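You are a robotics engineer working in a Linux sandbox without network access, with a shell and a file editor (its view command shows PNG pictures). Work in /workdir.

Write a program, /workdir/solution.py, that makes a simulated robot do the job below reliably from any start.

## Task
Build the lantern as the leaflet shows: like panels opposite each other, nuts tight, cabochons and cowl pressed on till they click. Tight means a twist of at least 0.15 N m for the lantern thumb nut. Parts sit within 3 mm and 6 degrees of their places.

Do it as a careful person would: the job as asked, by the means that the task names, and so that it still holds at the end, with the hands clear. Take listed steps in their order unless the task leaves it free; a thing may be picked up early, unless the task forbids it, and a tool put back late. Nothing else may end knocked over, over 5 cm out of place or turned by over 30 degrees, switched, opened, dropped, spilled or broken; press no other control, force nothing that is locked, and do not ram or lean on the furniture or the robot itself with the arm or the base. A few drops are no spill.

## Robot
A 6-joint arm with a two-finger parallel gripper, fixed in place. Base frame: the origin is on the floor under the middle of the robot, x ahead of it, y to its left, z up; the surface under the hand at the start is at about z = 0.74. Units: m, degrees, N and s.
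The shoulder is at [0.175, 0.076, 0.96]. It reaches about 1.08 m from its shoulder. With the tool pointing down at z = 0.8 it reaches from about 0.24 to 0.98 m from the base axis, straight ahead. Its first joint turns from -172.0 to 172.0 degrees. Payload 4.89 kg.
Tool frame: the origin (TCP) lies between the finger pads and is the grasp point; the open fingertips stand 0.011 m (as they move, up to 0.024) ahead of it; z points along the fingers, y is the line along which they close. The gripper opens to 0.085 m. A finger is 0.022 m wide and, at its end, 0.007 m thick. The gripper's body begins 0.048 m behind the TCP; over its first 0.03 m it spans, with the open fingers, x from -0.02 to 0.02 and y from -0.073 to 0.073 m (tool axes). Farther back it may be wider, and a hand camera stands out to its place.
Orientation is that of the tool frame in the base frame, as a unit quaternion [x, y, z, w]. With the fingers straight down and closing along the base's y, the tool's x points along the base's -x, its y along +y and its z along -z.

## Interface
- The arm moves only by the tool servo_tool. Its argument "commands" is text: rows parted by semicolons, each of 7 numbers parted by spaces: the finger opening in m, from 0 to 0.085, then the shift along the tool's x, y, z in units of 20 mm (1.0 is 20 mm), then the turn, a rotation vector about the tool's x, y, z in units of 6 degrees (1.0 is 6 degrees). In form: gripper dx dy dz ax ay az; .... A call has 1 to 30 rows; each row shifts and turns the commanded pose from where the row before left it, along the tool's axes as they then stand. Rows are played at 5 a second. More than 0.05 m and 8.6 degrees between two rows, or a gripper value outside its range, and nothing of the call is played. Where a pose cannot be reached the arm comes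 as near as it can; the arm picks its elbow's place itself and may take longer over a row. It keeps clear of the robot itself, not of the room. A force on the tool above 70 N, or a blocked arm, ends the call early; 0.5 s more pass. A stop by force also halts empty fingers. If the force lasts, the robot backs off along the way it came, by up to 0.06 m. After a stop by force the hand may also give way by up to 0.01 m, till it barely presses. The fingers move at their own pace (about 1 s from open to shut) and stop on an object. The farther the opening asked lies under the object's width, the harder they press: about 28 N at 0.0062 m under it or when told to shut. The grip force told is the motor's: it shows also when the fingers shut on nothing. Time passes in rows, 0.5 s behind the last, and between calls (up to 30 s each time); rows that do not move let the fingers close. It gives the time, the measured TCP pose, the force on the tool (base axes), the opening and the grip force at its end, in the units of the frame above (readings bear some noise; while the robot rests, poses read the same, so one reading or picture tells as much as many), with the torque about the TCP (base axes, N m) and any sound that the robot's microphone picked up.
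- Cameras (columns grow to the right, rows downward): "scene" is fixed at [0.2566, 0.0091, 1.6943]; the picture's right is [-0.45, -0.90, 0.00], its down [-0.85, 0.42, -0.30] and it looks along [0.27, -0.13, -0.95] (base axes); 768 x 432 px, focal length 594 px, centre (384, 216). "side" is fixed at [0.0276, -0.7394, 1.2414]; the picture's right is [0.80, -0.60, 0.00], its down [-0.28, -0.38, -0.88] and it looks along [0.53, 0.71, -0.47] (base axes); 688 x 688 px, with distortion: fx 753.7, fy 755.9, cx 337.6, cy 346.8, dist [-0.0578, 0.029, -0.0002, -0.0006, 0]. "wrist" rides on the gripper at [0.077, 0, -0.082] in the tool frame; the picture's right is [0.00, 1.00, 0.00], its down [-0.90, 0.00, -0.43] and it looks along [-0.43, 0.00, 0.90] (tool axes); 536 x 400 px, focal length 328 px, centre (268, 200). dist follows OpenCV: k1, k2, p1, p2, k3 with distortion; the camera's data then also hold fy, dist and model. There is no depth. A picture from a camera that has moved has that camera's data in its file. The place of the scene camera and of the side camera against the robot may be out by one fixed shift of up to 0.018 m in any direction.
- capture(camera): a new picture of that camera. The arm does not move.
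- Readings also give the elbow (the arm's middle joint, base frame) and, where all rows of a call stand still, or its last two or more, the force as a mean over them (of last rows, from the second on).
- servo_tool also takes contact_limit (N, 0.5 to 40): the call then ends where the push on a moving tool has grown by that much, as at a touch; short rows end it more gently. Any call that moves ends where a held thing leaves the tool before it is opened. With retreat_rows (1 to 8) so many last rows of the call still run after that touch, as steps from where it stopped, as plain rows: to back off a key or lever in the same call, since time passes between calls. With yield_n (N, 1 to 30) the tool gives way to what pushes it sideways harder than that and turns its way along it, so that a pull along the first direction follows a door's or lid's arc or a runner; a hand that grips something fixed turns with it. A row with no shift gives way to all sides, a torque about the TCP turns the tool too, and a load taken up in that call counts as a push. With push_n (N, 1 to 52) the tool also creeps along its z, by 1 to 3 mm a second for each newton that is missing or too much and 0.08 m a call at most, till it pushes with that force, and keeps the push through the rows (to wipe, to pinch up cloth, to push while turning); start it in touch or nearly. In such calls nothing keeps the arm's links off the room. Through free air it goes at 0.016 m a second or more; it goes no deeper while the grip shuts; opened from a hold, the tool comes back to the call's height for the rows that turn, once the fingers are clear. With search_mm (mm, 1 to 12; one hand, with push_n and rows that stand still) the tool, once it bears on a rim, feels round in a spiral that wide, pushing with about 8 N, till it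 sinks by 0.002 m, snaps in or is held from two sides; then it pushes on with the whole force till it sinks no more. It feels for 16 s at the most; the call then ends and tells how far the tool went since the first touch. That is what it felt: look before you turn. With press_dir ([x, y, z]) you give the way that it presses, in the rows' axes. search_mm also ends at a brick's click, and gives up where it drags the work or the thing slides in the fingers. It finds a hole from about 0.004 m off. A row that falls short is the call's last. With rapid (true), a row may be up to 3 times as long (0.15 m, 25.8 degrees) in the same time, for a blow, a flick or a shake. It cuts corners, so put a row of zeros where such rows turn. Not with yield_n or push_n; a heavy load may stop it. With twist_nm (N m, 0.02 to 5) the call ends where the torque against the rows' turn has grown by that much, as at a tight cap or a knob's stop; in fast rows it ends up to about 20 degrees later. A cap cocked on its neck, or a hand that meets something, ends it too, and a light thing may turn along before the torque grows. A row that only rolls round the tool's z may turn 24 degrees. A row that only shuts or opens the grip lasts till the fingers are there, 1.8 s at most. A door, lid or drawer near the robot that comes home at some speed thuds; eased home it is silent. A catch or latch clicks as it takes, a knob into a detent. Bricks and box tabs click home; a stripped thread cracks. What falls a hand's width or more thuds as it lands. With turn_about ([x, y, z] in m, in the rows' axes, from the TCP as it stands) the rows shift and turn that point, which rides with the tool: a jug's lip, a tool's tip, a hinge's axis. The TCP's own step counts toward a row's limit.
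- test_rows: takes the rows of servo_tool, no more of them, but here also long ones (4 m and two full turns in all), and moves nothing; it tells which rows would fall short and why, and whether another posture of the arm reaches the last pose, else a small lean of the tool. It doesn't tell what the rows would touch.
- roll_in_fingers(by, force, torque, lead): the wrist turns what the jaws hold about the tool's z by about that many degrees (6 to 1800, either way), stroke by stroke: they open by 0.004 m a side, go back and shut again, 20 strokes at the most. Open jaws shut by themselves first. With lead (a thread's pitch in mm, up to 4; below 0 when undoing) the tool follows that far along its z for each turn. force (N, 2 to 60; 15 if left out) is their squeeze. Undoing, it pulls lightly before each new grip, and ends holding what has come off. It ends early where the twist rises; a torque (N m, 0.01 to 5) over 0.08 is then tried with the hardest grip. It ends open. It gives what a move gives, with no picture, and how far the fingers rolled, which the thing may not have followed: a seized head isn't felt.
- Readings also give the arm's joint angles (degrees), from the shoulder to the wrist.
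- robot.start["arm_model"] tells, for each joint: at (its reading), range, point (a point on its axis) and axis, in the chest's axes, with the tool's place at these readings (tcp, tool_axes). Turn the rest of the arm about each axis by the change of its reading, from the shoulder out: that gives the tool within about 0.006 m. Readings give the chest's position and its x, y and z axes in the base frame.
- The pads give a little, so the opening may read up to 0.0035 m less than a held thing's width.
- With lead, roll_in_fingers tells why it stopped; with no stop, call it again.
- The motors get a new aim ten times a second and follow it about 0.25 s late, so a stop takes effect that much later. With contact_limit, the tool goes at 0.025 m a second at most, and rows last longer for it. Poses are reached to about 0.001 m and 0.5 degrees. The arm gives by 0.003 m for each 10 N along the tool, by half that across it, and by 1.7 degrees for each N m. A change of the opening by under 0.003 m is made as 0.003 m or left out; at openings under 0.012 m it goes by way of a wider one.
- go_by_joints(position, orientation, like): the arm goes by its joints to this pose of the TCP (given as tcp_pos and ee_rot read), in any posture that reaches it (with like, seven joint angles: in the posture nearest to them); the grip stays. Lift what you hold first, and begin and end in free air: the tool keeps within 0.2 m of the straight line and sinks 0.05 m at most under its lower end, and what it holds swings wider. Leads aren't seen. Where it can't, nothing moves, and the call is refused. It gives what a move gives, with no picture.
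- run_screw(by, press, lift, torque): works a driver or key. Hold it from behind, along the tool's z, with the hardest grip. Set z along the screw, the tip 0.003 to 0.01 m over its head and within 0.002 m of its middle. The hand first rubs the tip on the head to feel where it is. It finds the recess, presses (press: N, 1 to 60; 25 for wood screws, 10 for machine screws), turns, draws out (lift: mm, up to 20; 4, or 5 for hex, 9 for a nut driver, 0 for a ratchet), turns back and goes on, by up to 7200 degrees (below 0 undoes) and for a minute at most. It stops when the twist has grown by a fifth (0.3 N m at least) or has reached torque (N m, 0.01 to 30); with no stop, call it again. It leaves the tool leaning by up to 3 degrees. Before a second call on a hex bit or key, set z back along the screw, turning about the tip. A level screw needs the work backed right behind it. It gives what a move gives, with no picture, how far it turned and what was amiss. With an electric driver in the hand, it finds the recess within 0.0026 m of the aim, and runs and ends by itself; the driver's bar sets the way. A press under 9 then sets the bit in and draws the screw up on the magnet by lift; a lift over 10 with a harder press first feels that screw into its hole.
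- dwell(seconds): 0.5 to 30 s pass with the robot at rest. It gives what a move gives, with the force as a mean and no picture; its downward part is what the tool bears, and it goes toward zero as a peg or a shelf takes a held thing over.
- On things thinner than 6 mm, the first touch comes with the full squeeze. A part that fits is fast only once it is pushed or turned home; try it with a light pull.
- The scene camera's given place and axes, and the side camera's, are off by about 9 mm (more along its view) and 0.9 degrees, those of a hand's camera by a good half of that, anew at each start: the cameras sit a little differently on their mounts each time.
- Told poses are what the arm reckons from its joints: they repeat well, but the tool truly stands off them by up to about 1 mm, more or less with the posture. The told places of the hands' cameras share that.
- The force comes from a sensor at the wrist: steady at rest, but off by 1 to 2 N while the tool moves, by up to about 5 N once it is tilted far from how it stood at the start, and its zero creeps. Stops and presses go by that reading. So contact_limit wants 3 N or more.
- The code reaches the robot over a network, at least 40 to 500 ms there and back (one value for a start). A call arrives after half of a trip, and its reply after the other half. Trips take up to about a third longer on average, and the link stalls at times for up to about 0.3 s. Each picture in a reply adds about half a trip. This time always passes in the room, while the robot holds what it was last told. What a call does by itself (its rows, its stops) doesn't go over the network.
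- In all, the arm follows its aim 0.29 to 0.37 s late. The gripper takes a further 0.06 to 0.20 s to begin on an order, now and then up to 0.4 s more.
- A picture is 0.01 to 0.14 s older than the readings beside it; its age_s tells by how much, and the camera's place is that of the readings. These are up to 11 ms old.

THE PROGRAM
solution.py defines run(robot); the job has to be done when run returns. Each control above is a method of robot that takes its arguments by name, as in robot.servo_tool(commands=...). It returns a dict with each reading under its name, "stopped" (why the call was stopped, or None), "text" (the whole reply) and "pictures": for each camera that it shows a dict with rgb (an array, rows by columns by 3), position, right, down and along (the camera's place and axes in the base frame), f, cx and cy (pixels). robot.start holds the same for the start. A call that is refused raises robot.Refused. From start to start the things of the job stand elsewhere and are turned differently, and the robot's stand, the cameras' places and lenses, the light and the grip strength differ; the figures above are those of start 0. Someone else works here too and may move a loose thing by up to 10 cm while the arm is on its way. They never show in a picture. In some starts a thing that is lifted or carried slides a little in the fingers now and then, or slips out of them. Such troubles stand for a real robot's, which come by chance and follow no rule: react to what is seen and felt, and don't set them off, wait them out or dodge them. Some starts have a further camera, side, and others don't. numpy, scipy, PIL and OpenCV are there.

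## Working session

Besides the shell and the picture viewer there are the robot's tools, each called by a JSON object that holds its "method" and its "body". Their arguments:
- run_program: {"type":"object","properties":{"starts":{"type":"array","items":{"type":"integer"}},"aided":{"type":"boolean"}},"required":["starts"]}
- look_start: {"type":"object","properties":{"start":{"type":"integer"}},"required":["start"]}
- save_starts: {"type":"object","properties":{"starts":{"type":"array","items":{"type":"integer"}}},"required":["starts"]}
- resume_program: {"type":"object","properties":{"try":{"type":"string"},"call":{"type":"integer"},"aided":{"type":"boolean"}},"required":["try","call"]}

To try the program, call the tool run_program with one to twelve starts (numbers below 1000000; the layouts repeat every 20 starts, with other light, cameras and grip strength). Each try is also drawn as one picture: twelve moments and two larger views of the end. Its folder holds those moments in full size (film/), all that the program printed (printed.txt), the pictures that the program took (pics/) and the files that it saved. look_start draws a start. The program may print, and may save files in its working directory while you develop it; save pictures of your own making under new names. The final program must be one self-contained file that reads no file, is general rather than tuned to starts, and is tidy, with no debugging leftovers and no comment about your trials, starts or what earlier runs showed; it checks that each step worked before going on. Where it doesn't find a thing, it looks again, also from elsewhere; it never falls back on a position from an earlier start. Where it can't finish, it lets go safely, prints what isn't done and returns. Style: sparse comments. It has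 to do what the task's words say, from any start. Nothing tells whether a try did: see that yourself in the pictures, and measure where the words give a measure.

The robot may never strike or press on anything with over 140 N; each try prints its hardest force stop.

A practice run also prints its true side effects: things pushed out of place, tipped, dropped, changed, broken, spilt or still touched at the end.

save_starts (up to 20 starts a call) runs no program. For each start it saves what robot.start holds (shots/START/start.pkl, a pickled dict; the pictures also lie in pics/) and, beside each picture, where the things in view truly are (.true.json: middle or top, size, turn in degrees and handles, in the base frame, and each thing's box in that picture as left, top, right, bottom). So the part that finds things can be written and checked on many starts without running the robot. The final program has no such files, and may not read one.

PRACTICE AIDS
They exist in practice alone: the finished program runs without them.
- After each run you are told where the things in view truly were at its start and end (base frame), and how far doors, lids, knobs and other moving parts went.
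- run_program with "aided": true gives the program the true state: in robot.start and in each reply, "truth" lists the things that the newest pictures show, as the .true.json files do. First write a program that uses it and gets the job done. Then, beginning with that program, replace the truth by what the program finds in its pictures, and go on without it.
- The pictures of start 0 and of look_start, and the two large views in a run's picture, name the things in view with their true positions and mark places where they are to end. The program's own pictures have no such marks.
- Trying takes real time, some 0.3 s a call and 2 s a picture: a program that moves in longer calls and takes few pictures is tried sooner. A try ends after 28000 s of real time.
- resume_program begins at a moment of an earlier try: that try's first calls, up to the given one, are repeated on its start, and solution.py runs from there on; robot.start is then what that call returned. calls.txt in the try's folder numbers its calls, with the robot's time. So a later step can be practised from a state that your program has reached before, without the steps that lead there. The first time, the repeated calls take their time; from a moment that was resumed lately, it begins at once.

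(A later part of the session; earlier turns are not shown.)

View /workdir/w/m0.png

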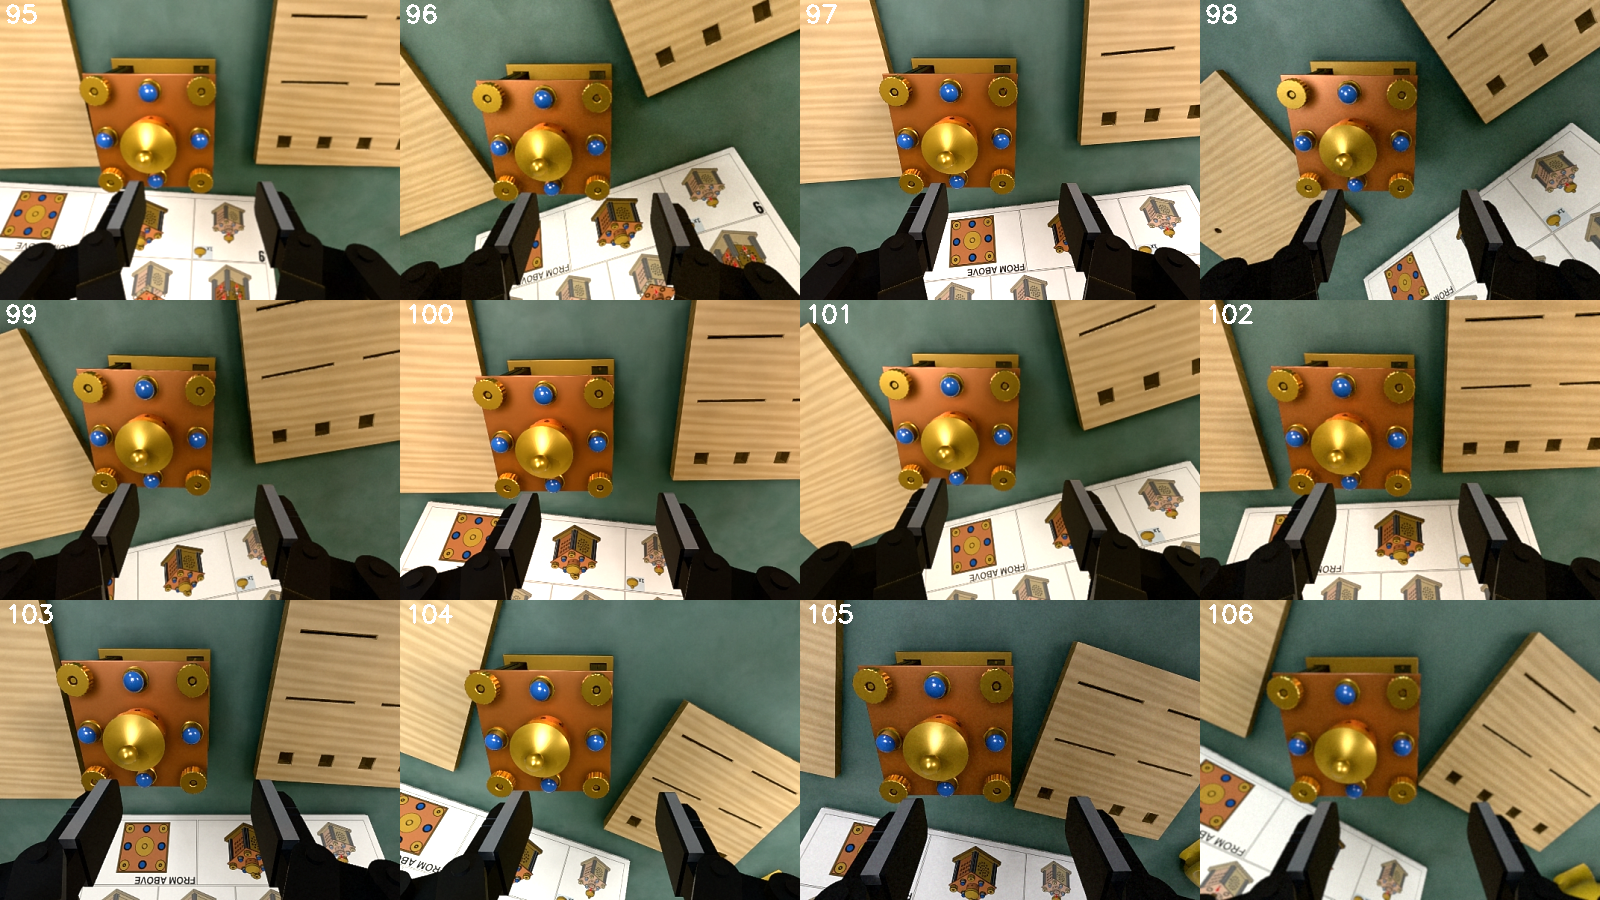

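View /workdir/runs/065_start103/film.png

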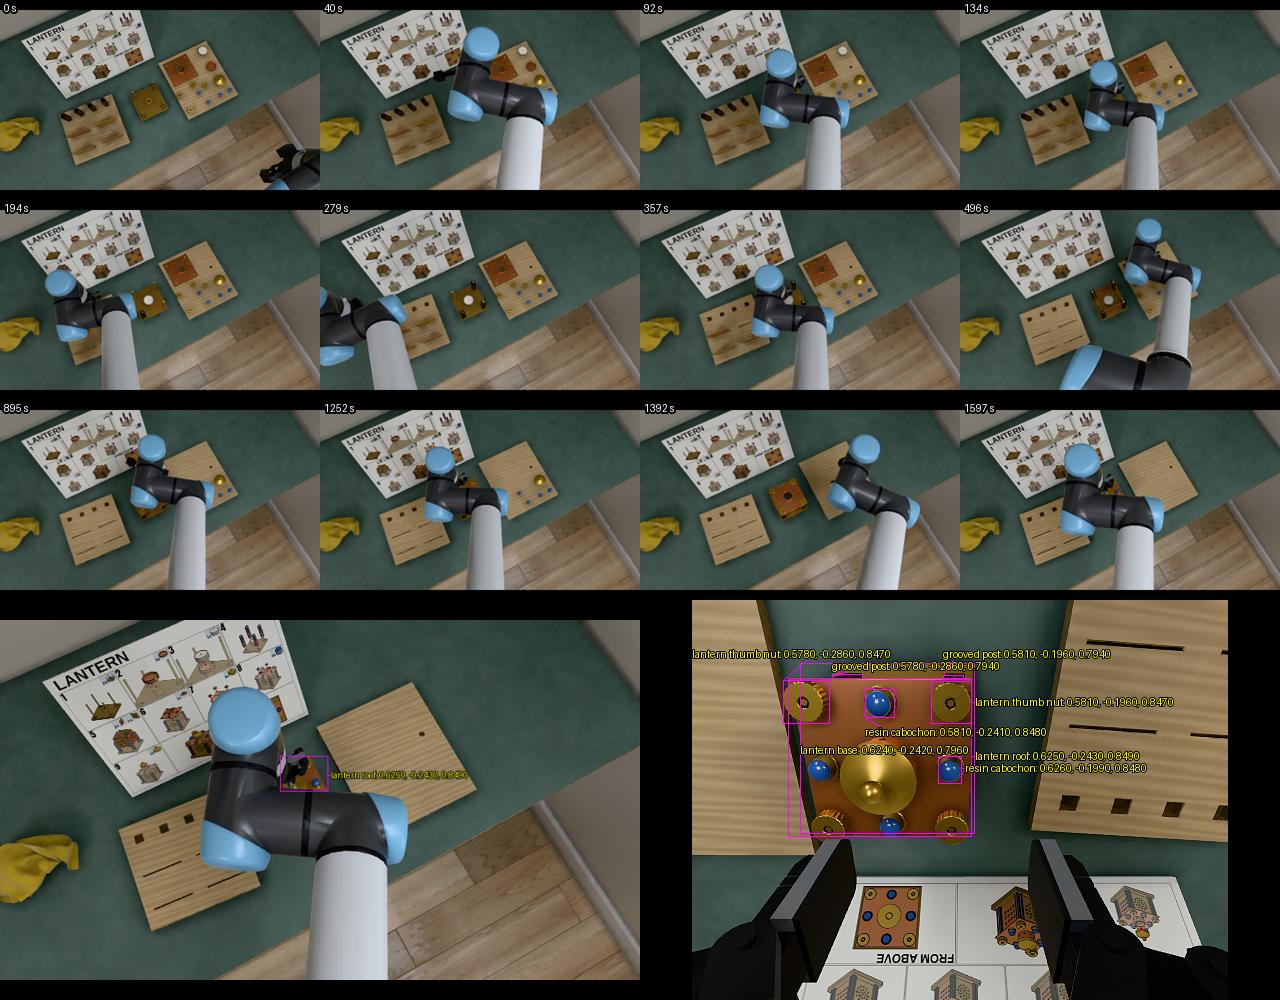

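```bash
cd /workdir; cmp solution.py runs/065_start106/solution.py && echo identical; grep -nE "open\(|pickle|json|__import__|truth|import os|imread|imwrite" solution.py; grep -n "print(" solution.py; grep -nE "^\s*#|  # " solution.py | cut -c1-150 | grep -v -- '----'; grep -ciE "trial|\bstart [0-9]|earlier run|debug" solution.py; cat runs/065_*/printed.txt | sort | uniq -c
```

```text
identical
521:def footprint(things, above):
1790:            if panel.top > tray.pos[2] - 2 and depth_in(footprint([tray], 0))[cell_of(points[:, :2])].max() > 5:
1801:        ground, blocked = footprint([support], 0), footprint(obstacles, level + 2)
2074:                print('Trying again:', setback)
2099:            print('Stopped:', trouble)
2101:    print('Not fitted: ' + ', '.join(left) if left else 'The lantern is built.')
502:BODY = 345  # how near to the base axis the hand can work
504:# Per kind: the height and the radius at which its colour shows best, and the tilts at which it can come to rest.
508:LEDGES = {'tray': (0,), 'base': (0,), 'roof': (2, 22.7)}  # the heights on a thing at which another can lie
513:PEG = 10  # the length of the cup's peg
715:            # The roof is wide enough to bridge the gap beside a tray.
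724:            # A panel can also stick askew in a slot.
779:        # Many things look like a post or a panel from one side.
837:        # The wider opening parts a panel from whatever of its colour it touches.
850:        # Over the lantern, the colour of a metal part tells nothing.
854:        # The cup and the tea light are carried over the loose roof and may have fallen on to it.
944:GIVE = np.array([0.15, 0.15, 0.4])  # mm per N, across and along the tool
945:HEADROOM = 150  # the rise that takes a held part clear of everything
1054:        # At the end of its reach the arm may be unable to go any way but back.
1157:# width: between the pads; tips: the fingertips' height over the foot; waist: the height of the middle of the band
1158:# that the pads hold; seat: the foot's height over the base plate; lead: how far over its seat it begins to go in;
1159:# loose: how far over its seat it rests before it is fastened.
1169:# rise: how far the closing fingers raise a fallen panel; raised: its pose then.
1173:SNUG, TIGHT, ENOUGH = 0.22, 0.3, 0.18  # N m: to run a nut down, to pull it up, and the least to accept of a weak grip
1174:SLIDE = 26  # the most that a part can slide in the fingers and still be held
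1365:        # A panel's colour tells nothing here: the base behind it is metal too, and in the shade it looks black.
1421:            # The collar has twelve flats.
1472:        # A panel seen edge on tells little, so it is looked at from either side.
1522:                # A nut that seems to have risen sits farther from the camera.
1559:                    # The cup can't stand on its peg, so it has to come upright in an upright hand.
1580:            # The fingers have to stay off the table, both in taking the part and in setting it down.
1592:        # A part that stays tipped is best taken again when it lies crosswise.
1617:        # A panel may not have followed the fingers all the way.
1698:        # After a setback another grasp is tried.
1810:        # A goal is the better, the more others lie beside it, and with bare table under the hand.
1830:        # Spread fingers turn the panel better, but need more of it and more room.
1938:            # The roof would hide the lantern from the camera.
1977:            # A part that has slid in the fingers arrives early, so it is judged once the hand is off it.
2025:            # The arm is in its own way or at the end of its reach, so it makes for an easier posture first.
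0
     12 The lantern is built.
      2 Trying again: stopped in row 5: the held thing left the tool
      1 Trying again: stopped in row 6: the held thing left the tool
      1 Trying again: stopped in row 8: the held thing left the tool
      2 Trying again: the cabochon is not where it was
      1 Trying again: the tea light is not where it was
```

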